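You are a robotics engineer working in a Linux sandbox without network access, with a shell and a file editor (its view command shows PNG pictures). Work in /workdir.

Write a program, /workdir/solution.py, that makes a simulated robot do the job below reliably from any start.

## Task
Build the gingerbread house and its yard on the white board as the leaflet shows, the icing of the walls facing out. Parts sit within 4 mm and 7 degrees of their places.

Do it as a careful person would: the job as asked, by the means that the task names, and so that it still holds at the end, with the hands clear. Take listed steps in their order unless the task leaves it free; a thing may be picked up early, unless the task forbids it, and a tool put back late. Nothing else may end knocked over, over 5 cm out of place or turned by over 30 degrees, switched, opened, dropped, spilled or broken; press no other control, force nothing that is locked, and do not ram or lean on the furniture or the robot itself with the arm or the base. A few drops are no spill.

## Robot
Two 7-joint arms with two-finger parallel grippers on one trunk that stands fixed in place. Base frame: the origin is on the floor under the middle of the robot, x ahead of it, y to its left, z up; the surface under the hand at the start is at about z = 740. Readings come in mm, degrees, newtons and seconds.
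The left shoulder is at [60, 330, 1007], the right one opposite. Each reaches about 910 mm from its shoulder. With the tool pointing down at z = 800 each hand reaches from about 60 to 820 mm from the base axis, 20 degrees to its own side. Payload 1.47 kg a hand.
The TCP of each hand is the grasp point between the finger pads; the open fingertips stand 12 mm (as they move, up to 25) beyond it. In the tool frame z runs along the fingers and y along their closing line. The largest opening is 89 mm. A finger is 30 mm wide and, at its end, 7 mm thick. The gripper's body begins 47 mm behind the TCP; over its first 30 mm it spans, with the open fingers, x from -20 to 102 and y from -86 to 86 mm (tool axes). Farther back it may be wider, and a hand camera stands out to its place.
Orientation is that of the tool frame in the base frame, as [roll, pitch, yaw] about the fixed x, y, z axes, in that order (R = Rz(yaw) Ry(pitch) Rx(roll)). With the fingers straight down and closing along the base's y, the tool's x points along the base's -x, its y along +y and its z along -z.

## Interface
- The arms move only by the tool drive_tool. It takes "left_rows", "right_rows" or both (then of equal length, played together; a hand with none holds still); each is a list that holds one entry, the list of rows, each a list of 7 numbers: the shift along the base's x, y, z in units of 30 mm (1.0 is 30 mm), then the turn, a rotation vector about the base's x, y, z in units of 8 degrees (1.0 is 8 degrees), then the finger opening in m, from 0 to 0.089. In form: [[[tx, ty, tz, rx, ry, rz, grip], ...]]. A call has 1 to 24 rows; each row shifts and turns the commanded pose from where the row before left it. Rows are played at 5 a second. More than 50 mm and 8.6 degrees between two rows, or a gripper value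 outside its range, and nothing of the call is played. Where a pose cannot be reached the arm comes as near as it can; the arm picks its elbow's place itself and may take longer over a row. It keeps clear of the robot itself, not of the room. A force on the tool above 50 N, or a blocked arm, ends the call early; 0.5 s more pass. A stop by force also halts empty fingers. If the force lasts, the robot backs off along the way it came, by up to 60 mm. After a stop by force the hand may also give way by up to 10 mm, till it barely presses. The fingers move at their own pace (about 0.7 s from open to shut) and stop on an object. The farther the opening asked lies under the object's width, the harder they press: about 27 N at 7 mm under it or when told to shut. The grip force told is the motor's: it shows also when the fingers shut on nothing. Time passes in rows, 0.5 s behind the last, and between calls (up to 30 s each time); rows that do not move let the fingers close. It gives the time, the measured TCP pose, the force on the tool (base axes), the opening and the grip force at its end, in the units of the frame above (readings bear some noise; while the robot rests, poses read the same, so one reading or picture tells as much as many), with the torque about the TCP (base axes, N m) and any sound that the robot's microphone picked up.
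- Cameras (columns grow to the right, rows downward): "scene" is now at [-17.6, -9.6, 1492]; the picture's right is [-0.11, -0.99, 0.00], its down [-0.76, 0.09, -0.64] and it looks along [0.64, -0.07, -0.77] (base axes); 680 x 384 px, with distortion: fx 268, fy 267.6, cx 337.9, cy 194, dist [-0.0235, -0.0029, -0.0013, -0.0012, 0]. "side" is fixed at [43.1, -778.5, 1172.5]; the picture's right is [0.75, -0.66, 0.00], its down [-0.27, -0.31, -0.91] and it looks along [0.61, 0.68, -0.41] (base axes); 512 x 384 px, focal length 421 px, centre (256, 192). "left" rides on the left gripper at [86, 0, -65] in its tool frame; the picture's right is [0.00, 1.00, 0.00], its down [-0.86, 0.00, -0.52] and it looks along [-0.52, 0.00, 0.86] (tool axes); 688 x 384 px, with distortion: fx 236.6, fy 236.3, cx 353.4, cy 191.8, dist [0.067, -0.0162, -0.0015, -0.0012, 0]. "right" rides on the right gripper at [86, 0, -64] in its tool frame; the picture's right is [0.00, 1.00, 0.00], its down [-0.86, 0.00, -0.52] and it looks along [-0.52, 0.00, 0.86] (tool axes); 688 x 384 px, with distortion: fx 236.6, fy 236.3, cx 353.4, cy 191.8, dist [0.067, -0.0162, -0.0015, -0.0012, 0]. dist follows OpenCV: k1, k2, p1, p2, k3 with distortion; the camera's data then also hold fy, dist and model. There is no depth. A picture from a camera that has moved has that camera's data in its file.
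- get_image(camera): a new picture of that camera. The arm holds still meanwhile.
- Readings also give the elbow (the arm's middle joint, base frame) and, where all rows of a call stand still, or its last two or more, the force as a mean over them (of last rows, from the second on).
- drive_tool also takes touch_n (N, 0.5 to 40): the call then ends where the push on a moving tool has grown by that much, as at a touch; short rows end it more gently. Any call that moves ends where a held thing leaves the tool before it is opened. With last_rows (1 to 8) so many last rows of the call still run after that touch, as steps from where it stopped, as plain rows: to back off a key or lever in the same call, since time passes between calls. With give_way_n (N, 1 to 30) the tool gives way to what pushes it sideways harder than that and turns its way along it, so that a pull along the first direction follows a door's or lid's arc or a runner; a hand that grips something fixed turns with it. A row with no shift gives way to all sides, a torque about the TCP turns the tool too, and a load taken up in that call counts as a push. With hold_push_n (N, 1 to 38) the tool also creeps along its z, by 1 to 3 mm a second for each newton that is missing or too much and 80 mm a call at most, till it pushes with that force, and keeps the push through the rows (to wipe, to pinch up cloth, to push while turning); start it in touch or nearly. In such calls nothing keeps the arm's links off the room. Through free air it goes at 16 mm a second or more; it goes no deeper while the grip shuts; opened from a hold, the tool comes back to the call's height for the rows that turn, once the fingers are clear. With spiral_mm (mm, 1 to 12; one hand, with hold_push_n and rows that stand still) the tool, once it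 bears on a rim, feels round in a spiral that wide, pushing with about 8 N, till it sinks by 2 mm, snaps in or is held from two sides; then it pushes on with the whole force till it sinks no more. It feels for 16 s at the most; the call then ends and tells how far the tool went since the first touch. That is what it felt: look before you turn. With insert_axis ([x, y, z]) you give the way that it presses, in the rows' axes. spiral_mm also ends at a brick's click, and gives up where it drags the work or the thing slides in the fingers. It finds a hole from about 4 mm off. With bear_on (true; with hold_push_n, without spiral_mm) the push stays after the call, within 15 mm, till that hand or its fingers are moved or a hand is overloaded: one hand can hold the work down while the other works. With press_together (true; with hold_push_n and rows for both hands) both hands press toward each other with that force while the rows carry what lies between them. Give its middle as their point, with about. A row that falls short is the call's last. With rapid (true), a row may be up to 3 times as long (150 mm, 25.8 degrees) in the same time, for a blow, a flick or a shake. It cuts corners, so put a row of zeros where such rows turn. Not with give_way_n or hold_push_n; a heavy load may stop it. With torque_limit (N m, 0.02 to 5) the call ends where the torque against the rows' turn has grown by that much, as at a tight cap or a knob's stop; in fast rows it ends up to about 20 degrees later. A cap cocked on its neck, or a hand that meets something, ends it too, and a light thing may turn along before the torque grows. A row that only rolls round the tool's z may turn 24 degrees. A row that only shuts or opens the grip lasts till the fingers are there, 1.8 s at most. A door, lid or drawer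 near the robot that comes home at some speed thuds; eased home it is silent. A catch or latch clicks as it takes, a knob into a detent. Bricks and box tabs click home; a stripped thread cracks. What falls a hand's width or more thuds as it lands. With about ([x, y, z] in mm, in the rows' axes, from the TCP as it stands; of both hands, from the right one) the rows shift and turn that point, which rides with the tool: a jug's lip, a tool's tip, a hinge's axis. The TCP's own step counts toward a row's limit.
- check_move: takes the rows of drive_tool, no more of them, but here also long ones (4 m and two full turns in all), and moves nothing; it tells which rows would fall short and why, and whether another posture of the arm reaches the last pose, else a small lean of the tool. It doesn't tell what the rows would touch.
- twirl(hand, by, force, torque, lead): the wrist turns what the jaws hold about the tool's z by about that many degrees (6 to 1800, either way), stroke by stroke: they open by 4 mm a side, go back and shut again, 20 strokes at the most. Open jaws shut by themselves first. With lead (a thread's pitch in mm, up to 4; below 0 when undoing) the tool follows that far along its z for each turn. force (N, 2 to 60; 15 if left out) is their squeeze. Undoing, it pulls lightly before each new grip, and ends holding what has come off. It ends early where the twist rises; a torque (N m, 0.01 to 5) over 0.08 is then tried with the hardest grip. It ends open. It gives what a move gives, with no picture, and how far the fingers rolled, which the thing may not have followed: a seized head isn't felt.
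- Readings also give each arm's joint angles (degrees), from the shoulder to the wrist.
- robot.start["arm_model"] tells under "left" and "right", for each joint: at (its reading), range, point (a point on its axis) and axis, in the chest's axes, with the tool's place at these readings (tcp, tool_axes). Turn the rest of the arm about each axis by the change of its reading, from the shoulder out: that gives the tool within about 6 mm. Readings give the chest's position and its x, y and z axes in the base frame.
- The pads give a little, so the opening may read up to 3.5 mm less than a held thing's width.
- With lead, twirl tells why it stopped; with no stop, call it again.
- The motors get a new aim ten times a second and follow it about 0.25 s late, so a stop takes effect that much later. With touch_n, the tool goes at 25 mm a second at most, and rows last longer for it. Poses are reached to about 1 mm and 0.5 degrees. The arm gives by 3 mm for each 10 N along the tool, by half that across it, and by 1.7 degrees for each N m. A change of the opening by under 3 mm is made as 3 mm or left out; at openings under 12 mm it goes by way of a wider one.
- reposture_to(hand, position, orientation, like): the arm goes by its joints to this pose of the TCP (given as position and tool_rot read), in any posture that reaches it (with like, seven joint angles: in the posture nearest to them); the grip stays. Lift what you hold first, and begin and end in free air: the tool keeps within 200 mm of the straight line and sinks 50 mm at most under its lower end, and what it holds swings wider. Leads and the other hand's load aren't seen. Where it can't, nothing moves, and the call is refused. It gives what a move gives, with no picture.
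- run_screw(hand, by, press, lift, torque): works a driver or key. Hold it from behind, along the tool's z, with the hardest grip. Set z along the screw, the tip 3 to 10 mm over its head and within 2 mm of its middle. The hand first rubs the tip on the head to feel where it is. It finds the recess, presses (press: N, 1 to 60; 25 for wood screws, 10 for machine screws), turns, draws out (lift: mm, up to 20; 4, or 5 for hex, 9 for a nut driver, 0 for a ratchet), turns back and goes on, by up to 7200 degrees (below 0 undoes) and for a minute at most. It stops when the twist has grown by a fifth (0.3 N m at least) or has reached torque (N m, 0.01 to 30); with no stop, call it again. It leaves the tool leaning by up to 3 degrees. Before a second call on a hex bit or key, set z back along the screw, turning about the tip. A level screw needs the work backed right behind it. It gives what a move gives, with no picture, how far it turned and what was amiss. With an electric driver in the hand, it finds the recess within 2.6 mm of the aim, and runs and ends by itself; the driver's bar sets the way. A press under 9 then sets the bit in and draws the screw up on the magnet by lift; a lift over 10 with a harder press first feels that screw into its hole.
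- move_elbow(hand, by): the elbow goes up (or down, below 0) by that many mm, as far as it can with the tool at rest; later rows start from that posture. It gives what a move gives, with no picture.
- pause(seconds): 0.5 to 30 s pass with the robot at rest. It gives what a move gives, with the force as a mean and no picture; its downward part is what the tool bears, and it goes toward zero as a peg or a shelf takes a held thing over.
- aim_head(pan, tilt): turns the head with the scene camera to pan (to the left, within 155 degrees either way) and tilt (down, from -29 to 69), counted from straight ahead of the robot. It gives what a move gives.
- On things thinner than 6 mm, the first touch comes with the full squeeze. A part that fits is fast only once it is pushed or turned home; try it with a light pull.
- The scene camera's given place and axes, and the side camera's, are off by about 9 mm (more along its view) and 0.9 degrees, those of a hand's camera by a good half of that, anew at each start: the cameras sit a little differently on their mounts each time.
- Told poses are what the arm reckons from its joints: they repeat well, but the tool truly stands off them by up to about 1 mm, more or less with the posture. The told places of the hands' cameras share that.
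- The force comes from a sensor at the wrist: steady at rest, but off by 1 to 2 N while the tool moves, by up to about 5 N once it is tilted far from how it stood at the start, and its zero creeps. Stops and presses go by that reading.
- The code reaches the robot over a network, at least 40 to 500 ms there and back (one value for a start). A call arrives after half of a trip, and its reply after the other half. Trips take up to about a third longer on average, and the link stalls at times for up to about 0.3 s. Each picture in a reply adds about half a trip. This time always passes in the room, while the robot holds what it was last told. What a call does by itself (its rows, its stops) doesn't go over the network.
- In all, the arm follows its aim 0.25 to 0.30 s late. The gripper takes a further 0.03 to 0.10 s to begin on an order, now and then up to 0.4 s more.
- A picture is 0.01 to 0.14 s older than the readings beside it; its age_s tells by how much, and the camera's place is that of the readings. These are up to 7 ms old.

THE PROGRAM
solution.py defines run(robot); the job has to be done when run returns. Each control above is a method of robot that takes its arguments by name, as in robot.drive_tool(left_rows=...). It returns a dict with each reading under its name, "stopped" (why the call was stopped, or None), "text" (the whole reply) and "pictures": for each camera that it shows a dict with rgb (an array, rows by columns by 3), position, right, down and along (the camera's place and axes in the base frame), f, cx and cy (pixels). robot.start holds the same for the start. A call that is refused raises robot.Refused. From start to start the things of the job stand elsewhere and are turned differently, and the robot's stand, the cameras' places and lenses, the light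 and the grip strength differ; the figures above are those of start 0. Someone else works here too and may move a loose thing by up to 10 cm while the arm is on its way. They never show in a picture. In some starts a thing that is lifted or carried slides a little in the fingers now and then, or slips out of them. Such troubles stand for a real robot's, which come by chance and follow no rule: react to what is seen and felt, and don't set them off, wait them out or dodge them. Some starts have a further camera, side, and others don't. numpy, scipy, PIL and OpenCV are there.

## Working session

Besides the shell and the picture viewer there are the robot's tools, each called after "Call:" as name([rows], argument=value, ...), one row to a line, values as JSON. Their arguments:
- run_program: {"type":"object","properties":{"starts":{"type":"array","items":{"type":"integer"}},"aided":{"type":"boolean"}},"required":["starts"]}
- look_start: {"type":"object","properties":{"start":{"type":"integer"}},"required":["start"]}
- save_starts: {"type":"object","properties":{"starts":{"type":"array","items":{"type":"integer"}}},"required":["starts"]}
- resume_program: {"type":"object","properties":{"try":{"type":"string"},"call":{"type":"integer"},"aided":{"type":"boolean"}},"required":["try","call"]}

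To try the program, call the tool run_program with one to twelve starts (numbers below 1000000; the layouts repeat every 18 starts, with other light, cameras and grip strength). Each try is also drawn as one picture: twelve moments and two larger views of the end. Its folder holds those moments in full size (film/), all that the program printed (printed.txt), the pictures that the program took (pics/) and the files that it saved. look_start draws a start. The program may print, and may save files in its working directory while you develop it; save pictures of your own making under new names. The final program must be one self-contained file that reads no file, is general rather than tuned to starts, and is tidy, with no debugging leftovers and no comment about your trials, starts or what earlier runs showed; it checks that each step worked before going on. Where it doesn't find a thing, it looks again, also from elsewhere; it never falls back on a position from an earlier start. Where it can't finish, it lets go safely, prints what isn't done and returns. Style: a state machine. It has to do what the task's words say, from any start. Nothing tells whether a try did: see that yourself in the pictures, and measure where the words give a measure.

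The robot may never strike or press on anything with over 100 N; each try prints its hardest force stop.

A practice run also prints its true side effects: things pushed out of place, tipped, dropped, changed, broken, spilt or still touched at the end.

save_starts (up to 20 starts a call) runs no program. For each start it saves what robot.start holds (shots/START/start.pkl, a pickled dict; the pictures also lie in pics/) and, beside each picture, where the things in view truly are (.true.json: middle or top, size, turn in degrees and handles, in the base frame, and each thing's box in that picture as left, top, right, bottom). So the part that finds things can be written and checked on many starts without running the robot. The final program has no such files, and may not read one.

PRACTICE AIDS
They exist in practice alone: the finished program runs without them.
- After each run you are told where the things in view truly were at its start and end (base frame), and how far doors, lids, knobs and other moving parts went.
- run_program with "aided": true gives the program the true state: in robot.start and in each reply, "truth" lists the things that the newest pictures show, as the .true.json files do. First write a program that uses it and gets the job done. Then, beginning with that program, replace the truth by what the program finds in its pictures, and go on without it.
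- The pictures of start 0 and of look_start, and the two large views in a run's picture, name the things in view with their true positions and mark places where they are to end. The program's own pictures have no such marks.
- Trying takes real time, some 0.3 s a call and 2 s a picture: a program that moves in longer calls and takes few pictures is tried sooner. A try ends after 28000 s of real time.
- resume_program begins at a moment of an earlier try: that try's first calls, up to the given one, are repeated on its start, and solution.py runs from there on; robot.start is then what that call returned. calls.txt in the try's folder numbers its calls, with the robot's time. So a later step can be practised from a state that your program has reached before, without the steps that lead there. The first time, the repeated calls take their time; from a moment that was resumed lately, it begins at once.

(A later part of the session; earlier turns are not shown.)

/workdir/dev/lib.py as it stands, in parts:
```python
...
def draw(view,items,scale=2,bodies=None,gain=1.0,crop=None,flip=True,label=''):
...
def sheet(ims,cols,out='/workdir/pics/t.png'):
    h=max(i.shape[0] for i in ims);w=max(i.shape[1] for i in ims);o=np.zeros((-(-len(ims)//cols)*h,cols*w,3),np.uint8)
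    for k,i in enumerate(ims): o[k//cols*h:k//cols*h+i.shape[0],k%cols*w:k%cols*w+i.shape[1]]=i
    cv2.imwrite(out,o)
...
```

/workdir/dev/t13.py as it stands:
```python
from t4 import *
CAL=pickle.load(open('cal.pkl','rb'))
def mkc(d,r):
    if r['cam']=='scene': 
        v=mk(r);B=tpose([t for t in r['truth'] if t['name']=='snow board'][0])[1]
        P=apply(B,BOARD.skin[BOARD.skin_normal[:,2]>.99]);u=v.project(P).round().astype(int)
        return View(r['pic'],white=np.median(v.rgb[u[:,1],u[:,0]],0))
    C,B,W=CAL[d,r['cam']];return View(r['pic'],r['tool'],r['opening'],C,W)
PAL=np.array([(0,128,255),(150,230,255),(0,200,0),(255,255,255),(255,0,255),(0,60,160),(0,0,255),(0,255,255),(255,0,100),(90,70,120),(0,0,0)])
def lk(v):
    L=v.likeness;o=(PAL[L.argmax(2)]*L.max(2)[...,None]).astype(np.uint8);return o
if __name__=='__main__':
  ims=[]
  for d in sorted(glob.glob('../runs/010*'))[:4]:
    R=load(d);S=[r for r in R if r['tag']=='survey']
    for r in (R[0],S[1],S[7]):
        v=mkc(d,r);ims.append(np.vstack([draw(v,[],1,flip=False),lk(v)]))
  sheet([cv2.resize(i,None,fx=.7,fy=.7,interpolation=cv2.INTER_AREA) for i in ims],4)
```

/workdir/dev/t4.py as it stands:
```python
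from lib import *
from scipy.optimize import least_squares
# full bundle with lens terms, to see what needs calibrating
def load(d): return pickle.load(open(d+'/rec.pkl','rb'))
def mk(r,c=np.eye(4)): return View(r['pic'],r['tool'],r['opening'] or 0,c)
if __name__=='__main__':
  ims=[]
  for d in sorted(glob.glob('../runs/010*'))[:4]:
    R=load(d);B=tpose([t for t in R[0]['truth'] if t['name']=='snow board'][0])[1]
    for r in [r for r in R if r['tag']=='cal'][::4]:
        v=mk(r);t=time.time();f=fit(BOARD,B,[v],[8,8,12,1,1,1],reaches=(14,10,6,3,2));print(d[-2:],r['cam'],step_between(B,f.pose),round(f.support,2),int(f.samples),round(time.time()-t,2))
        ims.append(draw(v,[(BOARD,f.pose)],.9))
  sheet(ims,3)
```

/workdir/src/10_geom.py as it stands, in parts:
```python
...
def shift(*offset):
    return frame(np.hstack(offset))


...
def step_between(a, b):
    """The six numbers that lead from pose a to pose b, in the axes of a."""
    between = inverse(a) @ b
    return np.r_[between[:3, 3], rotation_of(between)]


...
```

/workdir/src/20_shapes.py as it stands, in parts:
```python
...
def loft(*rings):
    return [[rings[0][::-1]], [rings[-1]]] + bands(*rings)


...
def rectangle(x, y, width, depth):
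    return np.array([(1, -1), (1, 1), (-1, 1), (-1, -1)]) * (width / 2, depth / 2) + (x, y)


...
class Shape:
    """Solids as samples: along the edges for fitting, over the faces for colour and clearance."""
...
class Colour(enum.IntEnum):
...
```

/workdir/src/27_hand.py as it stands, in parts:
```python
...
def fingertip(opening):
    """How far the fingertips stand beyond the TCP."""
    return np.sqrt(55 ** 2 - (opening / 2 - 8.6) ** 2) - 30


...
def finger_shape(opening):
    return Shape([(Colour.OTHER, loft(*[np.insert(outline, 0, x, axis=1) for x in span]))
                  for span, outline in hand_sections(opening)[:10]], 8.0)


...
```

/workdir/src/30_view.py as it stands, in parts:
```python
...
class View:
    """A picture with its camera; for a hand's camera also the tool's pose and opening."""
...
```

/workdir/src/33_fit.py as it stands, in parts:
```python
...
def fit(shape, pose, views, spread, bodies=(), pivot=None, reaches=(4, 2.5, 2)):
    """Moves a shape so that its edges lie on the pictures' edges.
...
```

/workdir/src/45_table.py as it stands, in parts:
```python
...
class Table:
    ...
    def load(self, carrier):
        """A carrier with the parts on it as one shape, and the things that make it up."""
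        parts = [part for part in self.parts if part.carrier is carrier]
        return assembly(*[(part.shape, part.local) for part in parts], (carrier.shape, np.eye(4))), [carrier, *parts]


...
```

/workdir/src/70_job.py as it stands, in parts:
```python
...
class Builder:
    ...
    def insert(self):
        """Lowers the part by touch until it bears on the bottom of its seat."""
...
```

```bash
cd /workdir/dev; cat > t21.py <<'E'
from t13 import *
def pads(o): return Shape([(Colour.OTHER,loft(*[np.insert(ol,0,x,axis=1) for x in span])) for span,ol in [((-15.5,15.5),cv2.convexHull(np.float32(rectangle(s*(o/2+3.5),fingertip(o)-19.5,7,39)))[:,0].astype(float)) for s in(-1,1)]],1.0)
ims=[];A=[]
for d in sorted(glob.glob('../runs/010*'))+['../runs/009_start51']:
  R=load(d)
  for h in('left','right'):
    C,B,W=CAL[d,h];o=[]
    for r in [r for r in R if r['cam']==h]:
        v=View(r['pic'],None,0,C,W);sh=pads(r['opening']);f=fit(sh,r['tool'],[v],(2,2,2,0,0,0),[(finger_shape(round(r['opening'])),r['tool']@shift(0,0,-1))][:0],r['tool'],(6,4,2.5,2));o.append(np.r_[step_between(r['tool'],f.pose)[:3],f.support,r['opening']])
        if len(ims)<8 and len(o) in(4,6): ims.append(draw(v,[(sh,f.pose)],4 if len(o)==6 else 1.6,crop=(480,480),gain=2))
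    o=np.array(o);w=o[:,4]>50;print(d[-2:],h[0],'open',o[w,:4].mean(0),o[w,:3].std(0),'narrow',np.median(o[~w,:4],0),o[~w,:3].std(0))
sheet(ims,4)
E
python t21.py
```

```text
36 l open [ 0.77  0.39 -0.78  0.51] [1.33 0.35 1.29] narrow [ 0.78 -0.24 -0.5   0.69] [1.84 0.49 1.67]
36 r open [ 0.4   0.2  -1.02  0.58] [0.39 0.44 0.25] narrow [ 0.45  0.21 -1.02  0.61] [0.48 0.76 0.24]
37 l open [ 1.26 -1.28 -0.37  0.54] [0.68 0.31 0.46] narrow [ 0.69 -1.06 -0.5   0.68] [0.7  0.38 0.49]
37 r open [ 1.13 -0.2  -0.41  0.56] [0.73 0.91 0.25] narrow [ 0.29  0.29 -0.29  0.68] [0.2  0.26 0.13]
39 l open [ 0.21  0.44 -0.18  0.47] [0.18 0.95 0.52] narrow [-0.25  0.88 -1.32  0.69] [0.57 0.61 0.33]
39 r open [ 1.21  0.39 -0.05  0.58] [0.3  0.1  0.29] narrow [ 0.17 -0.04  0.42  0.72] [0.25 0.22 0.29]
42 l open [ 0.95 -0.69 -0.76  0.57] [0.38 0.33 0.37] narrow [ 0.53 -0.78 -0.79  0.72] [0.58 0.39 0.27]
42 r open [ 1.27  0.21 -0.47  0.57] [0.38 0.31 0.11] narrow [0.15 0.33 0.07 0.68] [0.28 0.14 0.25]
43 l open [ 0.88  0.92 -1.21  0.48] [0.35 0.37 0.59] narrow [ 0.23  1.02 -0.82  0.61] [0.69 0.79 0.53]
43 r open [ 0.52  0.29 -0.09  0.61] [0.21 0.54 0.08] narrow [0.2  0.32 0.29 0.71] [0.34 0.13 0.26]
45 l open [ 1.44  0.47 -0.34  0.61] [0.62 0.54 0.27] narrow [ 0.75  0.58 -0.36  0.69] [0.44 0.6  0.44]
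45 r open [ 1.07 -0.05 -0.67  0.52] [0.68 0.59 0.38] narrow [-0.15 -0.29 -0.07  0.62] [0.3  0.38 0.13]
46 l open [-0.27 -0.5  -0.47  0.53] [0.57 0.51 0.62] narrow [ 0.28 -0.27 -0.92  0.67] [0.46 0.74 0.47]
46 r open [ 0.37  1.01 -0.21  0.55] [0.33 0.25 0.16] narrow [0.44 0.79 0.07 0.64] [0.29 0.45 0.36]
48 l open [ 0.36 -0.13 -0.39  0.45] [0.48 0.49 0.51] narrow [-0.55  0.34 -1.32  0.68] [0.33 0.72 0.16]
48 r open [ 1.91  0.24 -0.05  0.52] [0.09 0.32 0.23] narrow [ 0.45 -0.1   0.48  0.69] [0.28 0.28 0.27]
49 l open [ 1.35 -0.24 -1.9   0.56] [0.99 0.61 0.33] narrow [ 0.05 -0.82 -1.59  0.74] [0.55 0.88 0.14]
49 r open [ 1.36  0.57 -0.96  0.55] [1.02 0.43 0.05] narrow [-0.29  0.53  0.2   0.68] [0.2  0.15 0.36]
51 l open [ 0.78 -0.35 -1.01  0.52] [0.81 0.56 0.26] narrow [-0.21 -0.79 -1.25  0.72] [0.61 0.27 0.3 ]
51 r open [ 1.24  0.45 -0.31  0.55] [0.45 0.47 0.28] narrow [0.12 0.63 0.52 0.67] [0.46 0.14 0.32]
```

View /workdir/pics/t.png

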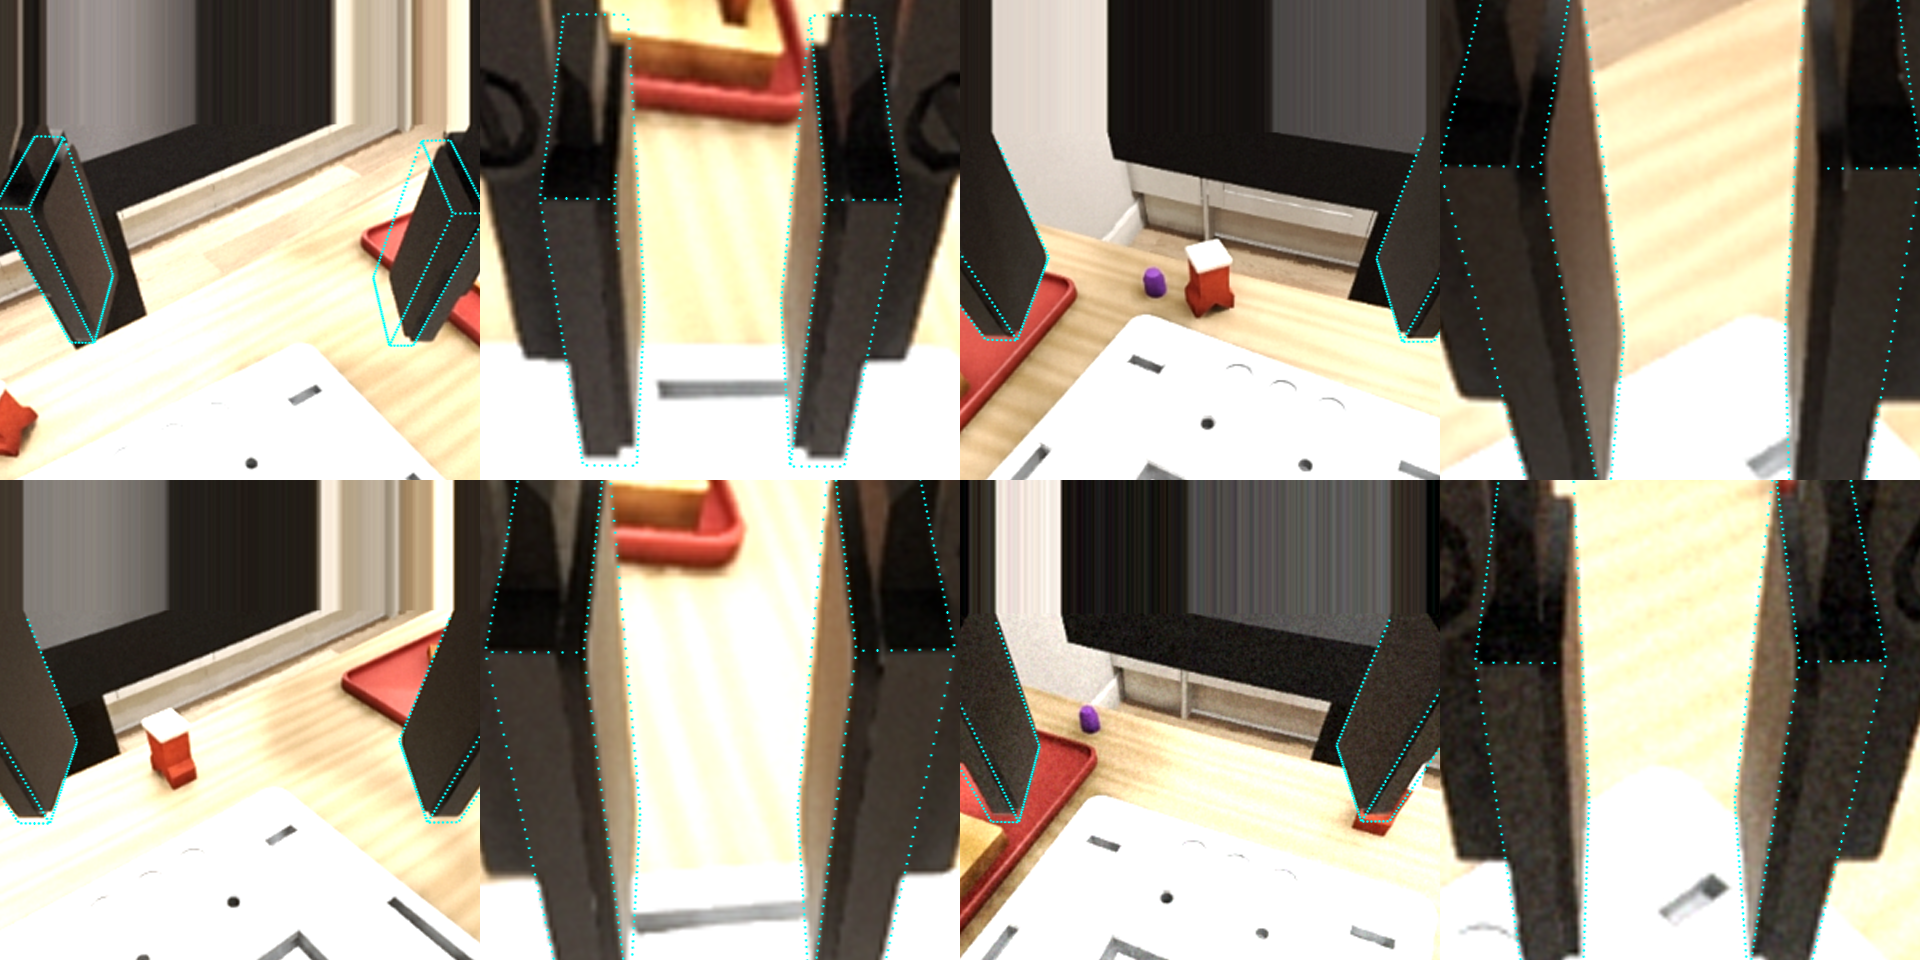

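```bash
cd /workdir && ls && wc -l src/* && cat build.sh && cat src/00* src/10_geom.py src/20_shapes.py src/25_kit.py src/27_hand.py
```

```text
__pycache__
build.sh
dev
pics
runs
shots
solution.py
src
start0
   92 src/10_geom.py
  135 src/20_shapes.py
  102 src/25_kit.py
   52 src/27_hand.py
  143 src/30_view.py
   67 src/33_fit.py
  101 src/35_search.py
  145 src/40_arm.py
  118 src/45_table.py
   76 src/50_grasps.py
  103 src/55_plan.py
   94 src/60_eyes.py
  227 src/70_job.py
 1455 total
#!/bin/bash
cd /workdir; cat src/*.py > solution.py; [ "$1" = final ] || cat dev/hooks.py >> solution.py; python -m py_compile solution.py && wc -l solution.py
import collections
import enum
import functools
import itertools

import cv2
import numpy as np
from scipy.ndimage import gaussian_filter1d
from scipy.optimize import least_squares
from scipy.spatial import cKDTree
from scipy.spatial.transform import Rotation

# ------------------------------------------------------------------ poses
# Millimetres, degrees and newtons throughout. A pose is a 4 x 4 matrix.

X, Y, Z = np.eye(3)


def unit(v):
    v = np.asarray(v, float)
    return v / np.maximum(np.linalg.norm(v, axis=-1, keepdims=True), 1e-9)


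def length(v):
    return float(np.linalg.norm(v))


def frame(place=(0, 0, 0), axes=None):
    pose = np.eye(4)
    pose[:3, 3] = place
    if axes is not None:
        pose[:3, :3] = axes
    return pose


def shift(*offset):
    return frame(np.hstack(offset))


def turn(rotation_vector):
    return frame(axes=cv2.Rodrigues(np.radians(np.asarray(rotation_vector, float)))[0])


def inverse(pose):
    return frame(-pose[:3, 3] @ pose[:3, :3], pose[:3, :3].T)


def apply(pose, points):
    return np.asarray(points, float) @ pose[:3, :3].T + pose[:3, 3]


def transposed(poses):
    return np.swapaxes(poses, -1, -2)


def rotation_of(pose):
    return Rotation.from_matrix(pose[:3, :3]).as_rotvec(degrees=True)


def motion(step):
    """The pose for a shift and a rotation vector, given as six numbers."""
    return shift(step[:3]) @ turn(step[3:])


def step_between(a, b):
    """The six numbers that lead from pose a to pose b, in the axes of a."""
    between = inverse(a) @ b
    return np.r_[between[:3, 3], rotation_of(between)]


def apart(a, b):
    """Distance and angle between two poses."""
    step = step_between(a, b)
    return length(step[:3]), length(step[3:])


def angle_between(a, b):
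    return float(np.degrees(np.arccos(np.clip(unit(a) @ unit(b), -1, 1))))


def bearing(v):
    return float(np.degrees(np.arctan2(v[1], v[0])))


def direction(angle):
    return np.array([np.cos(np.radians(angle)), np.sin(np.radians(angle)), 0.0])


def level_pose(pose):
    return shift(pose[:3, 3]) @ turn(Z * bearing(pose[:3, 0]))


# ------------------------------------------------------------------ shapes
# A solid is a list of flat faces, a face a list of loops: its outline
# (anticlockwise as seen from outside) and its holes (clockwise).


def loop_normal(loop):
    return unit(np.cross(loop, np.roll(loop, -1, 0)).sum(0))


def bands(*rings):
    """The faces between successive rings of corners."""
    return [[np.array([low[i - 1], low[i], high[i], high[i - 1]])]
            for low, high in zip(rings, rings[1:]) for i in range(len(low))]


def loft(*rings):
    return [[rings[0][::-1]], [rings[-1]]] + bands(*rings)


def level(outline, z):
    return np.c_[np.array(outline, float), np.full(len(outline), float(z))]


def rectangle(x, y, width, depth):
    return np.array([(1, -1), (1, 1), (-1, 1), (-1, -1)]) * (width / 2, depth / 2) + (x, y)


def circle(x, y, diameter, corners=16):
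    return np.array([direction(360 * i / corners)[:2] for i in range(corners)]) * diameter / 2 + (x, y)


def rounded(width, depth, radius):
    return np.array([centre + radius * direction(90 * (quarter - 1) + angle)[:2]
                     for quarter, centre in enumerate(rectangle(0, 0, width - 2 * radius, depth - 2 * radius))
                     for angle in range(0, 91, 30)])


def box(x, y, z):
    outline = rectangle(np.mean(x), np.mean(y), np.ptp(x), np.ptp(y))
    return loft(level(outline, min(z)), level(outline, max(z)))


def plate(right_half, thickness=7.0):
    """An upright plate in the x-z plane, from the right half of its outline."""
    half = np.array(right_half, float)
    outline = np.vstack([half, (half[half[:, 0] > 0] * (-1, 1))[::-1]])
    return loft(*[np.insert(outline, 1, y, axis=1) for y in (thickness / 2, -thickness / 2)])


def moved(faces, pose):
    return [[apply(pose, loop) for loop in face] for face in faces]


def turned(*profile):
    """A round solid from pairs of diameter and height."""
    return loft(*[level(circle(0, 0, diameter), z) for diameter, z in profile])


class Shape:
    """Solids as samples: along the edges for fitting, over the faces for colour and clearance."""

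    def __init__(self, solids, spacing=2.0, bevelled=False):
        self.solids = solids
        edges, skin, triangles = [], [], []
        for colour, faces in solids:
            open_edges = {}
            for face in faces:
                normal = loop_normal(face[0])
                skin += [(point, normal, colour) for point in self._spread(face, normal, 2 * spacing)]
                for loop in face:
                    triangles += [(loop[0], a, b, normal) for a, b in zip(loop[1:], loop[2:])]
                    for a, b in zip(loop, np.roll(loop, -1, 0)):
                        key = tuple((a + b).round(3))
                        if key in open_edges:
                            count = max(1, round(length(b - a) / spacing))
                            edges += [(a + (b - a) * (i + 0.5) / count, unit(b - a), normal, open_edges[key])
                                      for i in range(count)]
                        open_edges[key] = normal
        self.edge, self.along, self.normal_a, self.normal_b = map(np.array, zip(*edges))
        self.skin, self.skin_normal, self.skin_colour = map(np.array, zip(*skin))
        self.triangles = np.array(triangles)
        bend = (self.normal_a * self.normal_b).sum(1)
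        self.crease = bend < 0.8
        if bevelled:
            self.crease &= (bend < 0.5) | (np.maximum(self.normal_a, self.normal_b)[:, 2] < 0.99)
        self.cloud = np.vstack([self.skin, self.edge[self.crease][::2]])
        self.low, self.high = self.triangles[:, :3].min((0, 1)), self.triangles[:, :3].max((0, 1))
        self.middle = (self.low + self.high) / 2
        self.radius = length(self.high - self.low) / 2

    @staticmethod
    def _spread(face, normal, spacing):
        across = unit(face[0][1] - face[0][0])
        axes = np.array([across, np.cross(normal, across)])
        flat = [((loop - face[0][0]) @ axes.T).astype(np.float32) for loop in face]
        lines = []
        for low, high in zip(flat[0].min(0), flat[0].max(0)):
            count = max(1, round(float(high - low) / spacing))
            lines.append(low + (high - low) * (np.arange(count) + 0.5) / count)
        return [face[0][0] + np.array(spot) @ axes for spot in itertools.product(*lines)
                if sum(cv2.pointPolygonTest(loop, spot, False) > 0 for loop in flat) == 1]

    def tree(self):
        return cKDTree(self.cloud)

    def distance(self, points):
        """About the least distance of points, in the shape's own frame, from its surface."""
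        return float(self.tree.query(points, distance_upper_bound=25)[0].min(initial=25))

    def hides(self, eye, points):
        """Which points lie behind this shape as seen from the eye, all in the shape's own frame."""
        hidden = np.zeros(len(points), bool)
        rays = points - eye
        near = np.linalg.norm(np.cross(unit(rays), self.middle - eye), axis=1) < self.radius
        if near.any():
            front = self.triangles[((eye - self.triangles[:, 0]) * self.triangles[:, 3]).sum(1) > 0]
            a, b, c = (front[:, i] - eye for i in range(3))
            normal, rays = front[:, 3], rays[near]
            winding = np.sign((np.cross(b - a, c - a) * normal).sum(1))
            inside = (rays - 0.8 * unit(rays)) @ normal.T < (a * normal).sum(1)
            for u, v in ((a, b), (b, c), (c, a)):
                inside &= rays @ (np.cross(u, v).T * winding) <= 0
            hidden[near] = inside @ winding > 0
        return hidden


def assembly(*bodies):
    return Shape([(colour, moved(faces, pose)) for shape, pose in bodies for colour, faces in shape.solids], 4.0)


class Colour(enum.IntEnum):
    BISCUIT, PALE, GREEN, WHITE, STRIPED, BRICK, RED, YELLOW, PURPLE, TRAY, OTHER = range(11)


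# ------------------------------------------------------------------ the kit
# A part's frame: origin under its middle, x along its width, z up, icing towards -y.
# The board's frame: origin in the middle of its top, x to the right, y to the back.

TABLE = 740.0
BOARD_THICKNESS = 18.0
SLOT_DEPTH = 12.0
PITCH = 35.0
APEX = 107.0
TAB_FROM_RIDGE = 33.0
HOUSE_Y = 40.0


def board_faces():
    bevel, top, faces = 1.2, [level(rounded(246, 226, 12), 0)], []

    def recess(outline, grow):
        rings = [level(outline(grow), 0), level(outline(0), -1.7), level(outline(0), -SLOT_DEPTH)]
        faces.extend(bands(*rings))
        return rings[0]

    holes = [lambda g: rectangle(0, HOUSE_Y, 101 + g, 98 + g)]
    for side in (-1, 1):
        holes += [lambda g, s=side: rectangle(109 * s, HOUSE_Y, 7.8 + g, 61 + g),
                  lambda g, s=side: rectangle(92 * s, -72, 25 + g, 7.8 + g),
                  lambda g, s=side: circle(32 * s, -48, 8.25 + g, 12)]
    top += [recess(hole, 2 * bevel)[::-1] for hole in holes]
    island = recess(lambda g: rectangle(0, HOUSE_Y, 84.8 + g, 82 + g)[::-1], -2 * bevel)
    foot = level(rounded(246, 226, 12), -BOARD_THICKNESS)
    return faces + [top, [island[::-1]], [foot[::-1]]] + bands(foot, top[0])


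def gable_faces():
    down, out = direction(-PITCH)[:2], direction(90 - PITCH)[:2]
    tab = [np.array([0, APEX]) + down * (TAB_FROM_RIDGE + along) + out * up
           for along, up in ((7.3, 0), (7.3, 9), (5.3, 11), (-5.3, 11), (-7.3, 9), (-7.3, 0))]
    return plate([(48, 0), (50, 2), (50, 72), *tab, (0, APEX)])


def roof_faces():
    """Lying flat: origin under the knob, x towards the eave, y along the ridge."""
    loops = [rectangle(5.5, 0, 77, 124)] + [rectangle(0, y, 16.5, 9)[::-1] for y in (-45, 45)]
    low, high = [level(loop, 0) for loop in loops], [level(loop, 7) for loop in loops]
    return [high, [loop[::-1] for loop in low]] + [face for pair in zip(low, high) for face in bands(*pair)]


def cane_faces():
    """The shaft stands on the origin and the hook points along x."""
    spine = [(0, 0, 0)] + [(11 - 11 * np.cos(np.radians(a)), 57 + 11 * np.sin(np.radians(a)), a)
                           for a in range(0, 181, 30)] + [(22, 51, 180)]
    return loft(*[apply(shift(x, 0, z) @ turn(Y * a), level(circle(0, 0, 7.8, 10), 0)) for x, z, a in spine])


BOARD = Shape([(Colour.WHITE, board_faces())], 3.0, bevelled=True)
GABLE = Shape([(Colour.BISCUIT, gable_faces())])
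WALL = Shape([(Colour.BISCUIT, plate([(38, 0), (40, 2), (40, 68)]))])
ROOF = Shape([(Colour.BISCUIT, roof_faces()), (Colour.WHITE, turned((17, 7), (17, 20), (13, 26)))])
CHIMNEY = Shape([(Colour.BRICK, plate([(0, 9.7), (14, 0), (17, 0), (17, 12), (12, 17.5), (12, 41)], 24)),
                 (Colour.WHITE, box((-13.5, 13.5), (-13.5, 13.5), (41, 45)))], 1.5)
FENCE = Shape([(Colour.PALE, plate([(28.5, 0), (30, 1.5), (30, 34), (24, 41), (18, 34), (18, 27), (6, 27),
                                       (6, 34), (0, 41)]))], 1.5)
LOWER_TREE = Shape([(Colour.GREEN, plate([(10.5, 0), (12, 1.5), (12, 12.5), (27, 12.5), (18.3, 29.7), (21.7, 29.7),
                                          (13, 46.7), (15.5, 46.7), (7.5, 64), (4.2, 64), (4.2, 35.3)]))], 1.5)
UPPER_TREE = Shape([(Colour.GREEN, plate([(4.15, 23), (4.15, 2), (6.15, 0), (27, 0), (18.2, 17.2), (21.7, 17.2),
                                          (13, 34.5), (15.5, 34.5), (2, 68)]))], 1.5)
CANE = Shape([(Colour.STRIPED, cane_faces())], 1.5)
GUMDROPS = {colour: Shape([(colour, turned((18, 0), (18, 13), (13, 20)))], 1.5)
            for colour in (Colour.RED, Colour.YELLOW, Colour.PURPLE)}

# The racks, with their origins in the middle of their tops, and what stands in them.
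HOUSE_RACK = Shape([(Colour.PALE, box((-124.5, 124.5), (-39, 39), (-16, 0)))], 4.0)
YARD_RACK = Shape([(Colour.PALE, box((-124.5, 124.5), (-64.5, 64.5), (-16, 0)))], 4.0)
RACK_TOP = TABLE + 21
TRAY_FLOOR = TABLE + 5
TRAY_SPANS = {HOUSE_RACK: (-242, 54), YARD_RACK: (-177, 78)}
RACKED = {
    HOUSE_RACK: [(GABLE, shift(x, 24, -12)) for x in (62, -62)] + [(WALL, shift(x, -24, -12)) for x in (-62, 62)],
    YARD_RACK: [(shape, shift(40 * side, y, -12)) for shape, y in ((FENCE, -45), (LOWER_TREE, 0), (UPPER_TREE, 45))
                for side in (-1, 1)] + [(CANE, shift(108 * side, 20, -16) @ turn(Z * 90)) for side in (-1, 1)]}


def both(name, shape, x, y, z, entry, left=0, right=0):
    return [(f'{side} {name}', shape, shift(x * sign, y, z) @ turn(Z * yaw), entry)
            for side, sign, yaw in (('left', -1, left), ('right', 1, right))]


# The leaflet's steps: each part's name and shape, its place on the board, and how far it slides in.
STEPS = [('door gable', GABLE, shift(0, HOUSE_Y - 45, -SLOT_DEPTH), 12),
         ('window gable', GABLE, shift(0, HOUSE_Y + 45, -SLOT_DEPTH) @ turn(Z * 180), 12),
         *both('wall', WALL, 46.5, HOUSE_Y, -SLOT_DEPTH, 76, -90, 90),
         *[(name, shape, place @ turn(Y * PITCH) @ shift(TAB_FROM_RIDGE, 0, 0), entry)
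           for name, shape, place, entry in both('roof', ROOF, 0, HOUSE_Y, APEX - SLOT_DEPTH, 11, 180)],
         ('chimney', CHIMNEY, shift(0, HOUSE_Y, 105.8 - SLOT_DEPTH), 8),
         *both('fence', FENCE, 109, HOUSE_Y, -SLOT_DEPTH, 12, -90, 90),
         *both('lower tree half', LOWER_TREE, 92, -72, -SLOT_DEPTH, 12),
         *both('upper tree half', UPPER_TREE, 92, -72, 0, 52, 90, 90),
         *both('candy cane', CANE, 32, -48, -SLOT_DEPTH, 12, 180),
         *[(f'{colour.name.lower()} gumdrop', shape, shift(x, -92, -2), 3)
           for x, (colour, shape) in zip((-32, 0, 32), GUMDROPS.items())]]
LEAFLET = Shape([(Colour.WHITE, moved(box((-210, 210), (0, 2), (0, 297)), shift(0, 0, 4) @ turn(X * -30)))], 6.0)


# ------------------------------------------------------------------ the hand

PAD_HALF_WIDTH = 15.5


def fingertip(opening):
    """How far the fingertips stand beyond the TCP."""
    return np.sqrt(55 ** 2 - (opening / 2 - 8.6) ** 2) - 30


@functools.lru_cache(None)
def hand_sections(opening):
    """The hand in the tool frame as convex outlines in y and z, each with its span in x."""
    inner, tip = opening / 2, fingertip(opening)
    pivot, joint = np.array([35, -91]), np.array([inner + 26.4, tip - 61])
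    link = unit(joint - pivot)
    knuckle = pivot + 46 * link + 27 * np.array([link[1], -link[0]])
    finger = [((-PAD_HALF_WIDTH, PAD_HALF_WIDTH), rectangle(inner + 3.5, tip - 19.5, 7, 39)),
              ((-10, 10), rectangle(inner + 10.5, tip - 25.5, 7, 33)),
              ((-8, 8), [(inner + 15, tip - 42), joint + (6, 1), joint - (0, 8), (inner + 4, tip - 50)]),
              ((-8, 8), [joint + (4, 3), joint - (4, 0), knuckle + 2 * link, knuckle - 2 * link, pivot + (8, -6)]),
              ((-15, 15), [(inner + 4, tip - 45), (inner + 11, tip - 40), (inner + 17, tip - 47), (27, -78), (13, -78)])]
    body = [((-27, 27), rectangle(0, -85, 110, 76)), ((-45, 45), rectangle(0, -190, 100, 140)),
            ((70, 110), rectangle(0, -73, 50, 50)), ((27, 80), rectangle(0, -105, 50, 40)),
            ((-60, -27), rectangle(0, -99, 60, 42))]
    sections = [(span, np.array(outline, float) * (side, 1)) for span, outline in finger for side in (-1, 1)] + body
    return [(span, cv2.convexHull(np.float32(outline))[:, 0].astype(float)) for span, outline in sections]


@functools.lru_cache(None)
def finger_shape(opening):
    return Shape([(Colour.OTHER, loft(*[np.insert(outline, 0, x, axis=1) for x in span]))
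                  for span, outline in hand_sections(opening)[:10]], 8.0)


@functools.lru_cache(None)
def hand_corners(opening):
    return np.vstack([np.insert(outline, 0, x, axis=1) for span, outline in hand_sections(opening) for x in span])


def hand_gap(opening, points):
    """About the least distance from the hand to points in the tool frame; below zero inside it."""
    least = np.inf
    for (low, high), outline in hand_sections(round(opening)):
        across = np.maximum(low - points[:, 0], points[:, 0] - high)
        sides = unit(np.roll(outline, -1, 0) - outline)[:, ::-1] * (1, -1)
        within = (points[:, 1:] @ sides.T - (outline * sides).sum(1)).max(1)
        gaps = np.where((across > 0) & (within > 0), np.hypot(across, within), np.maximum(across, within))
        least = min(least, gaps.min(initial=np.inf))
    return least

cat: 'src/00*': No such file or directory
```

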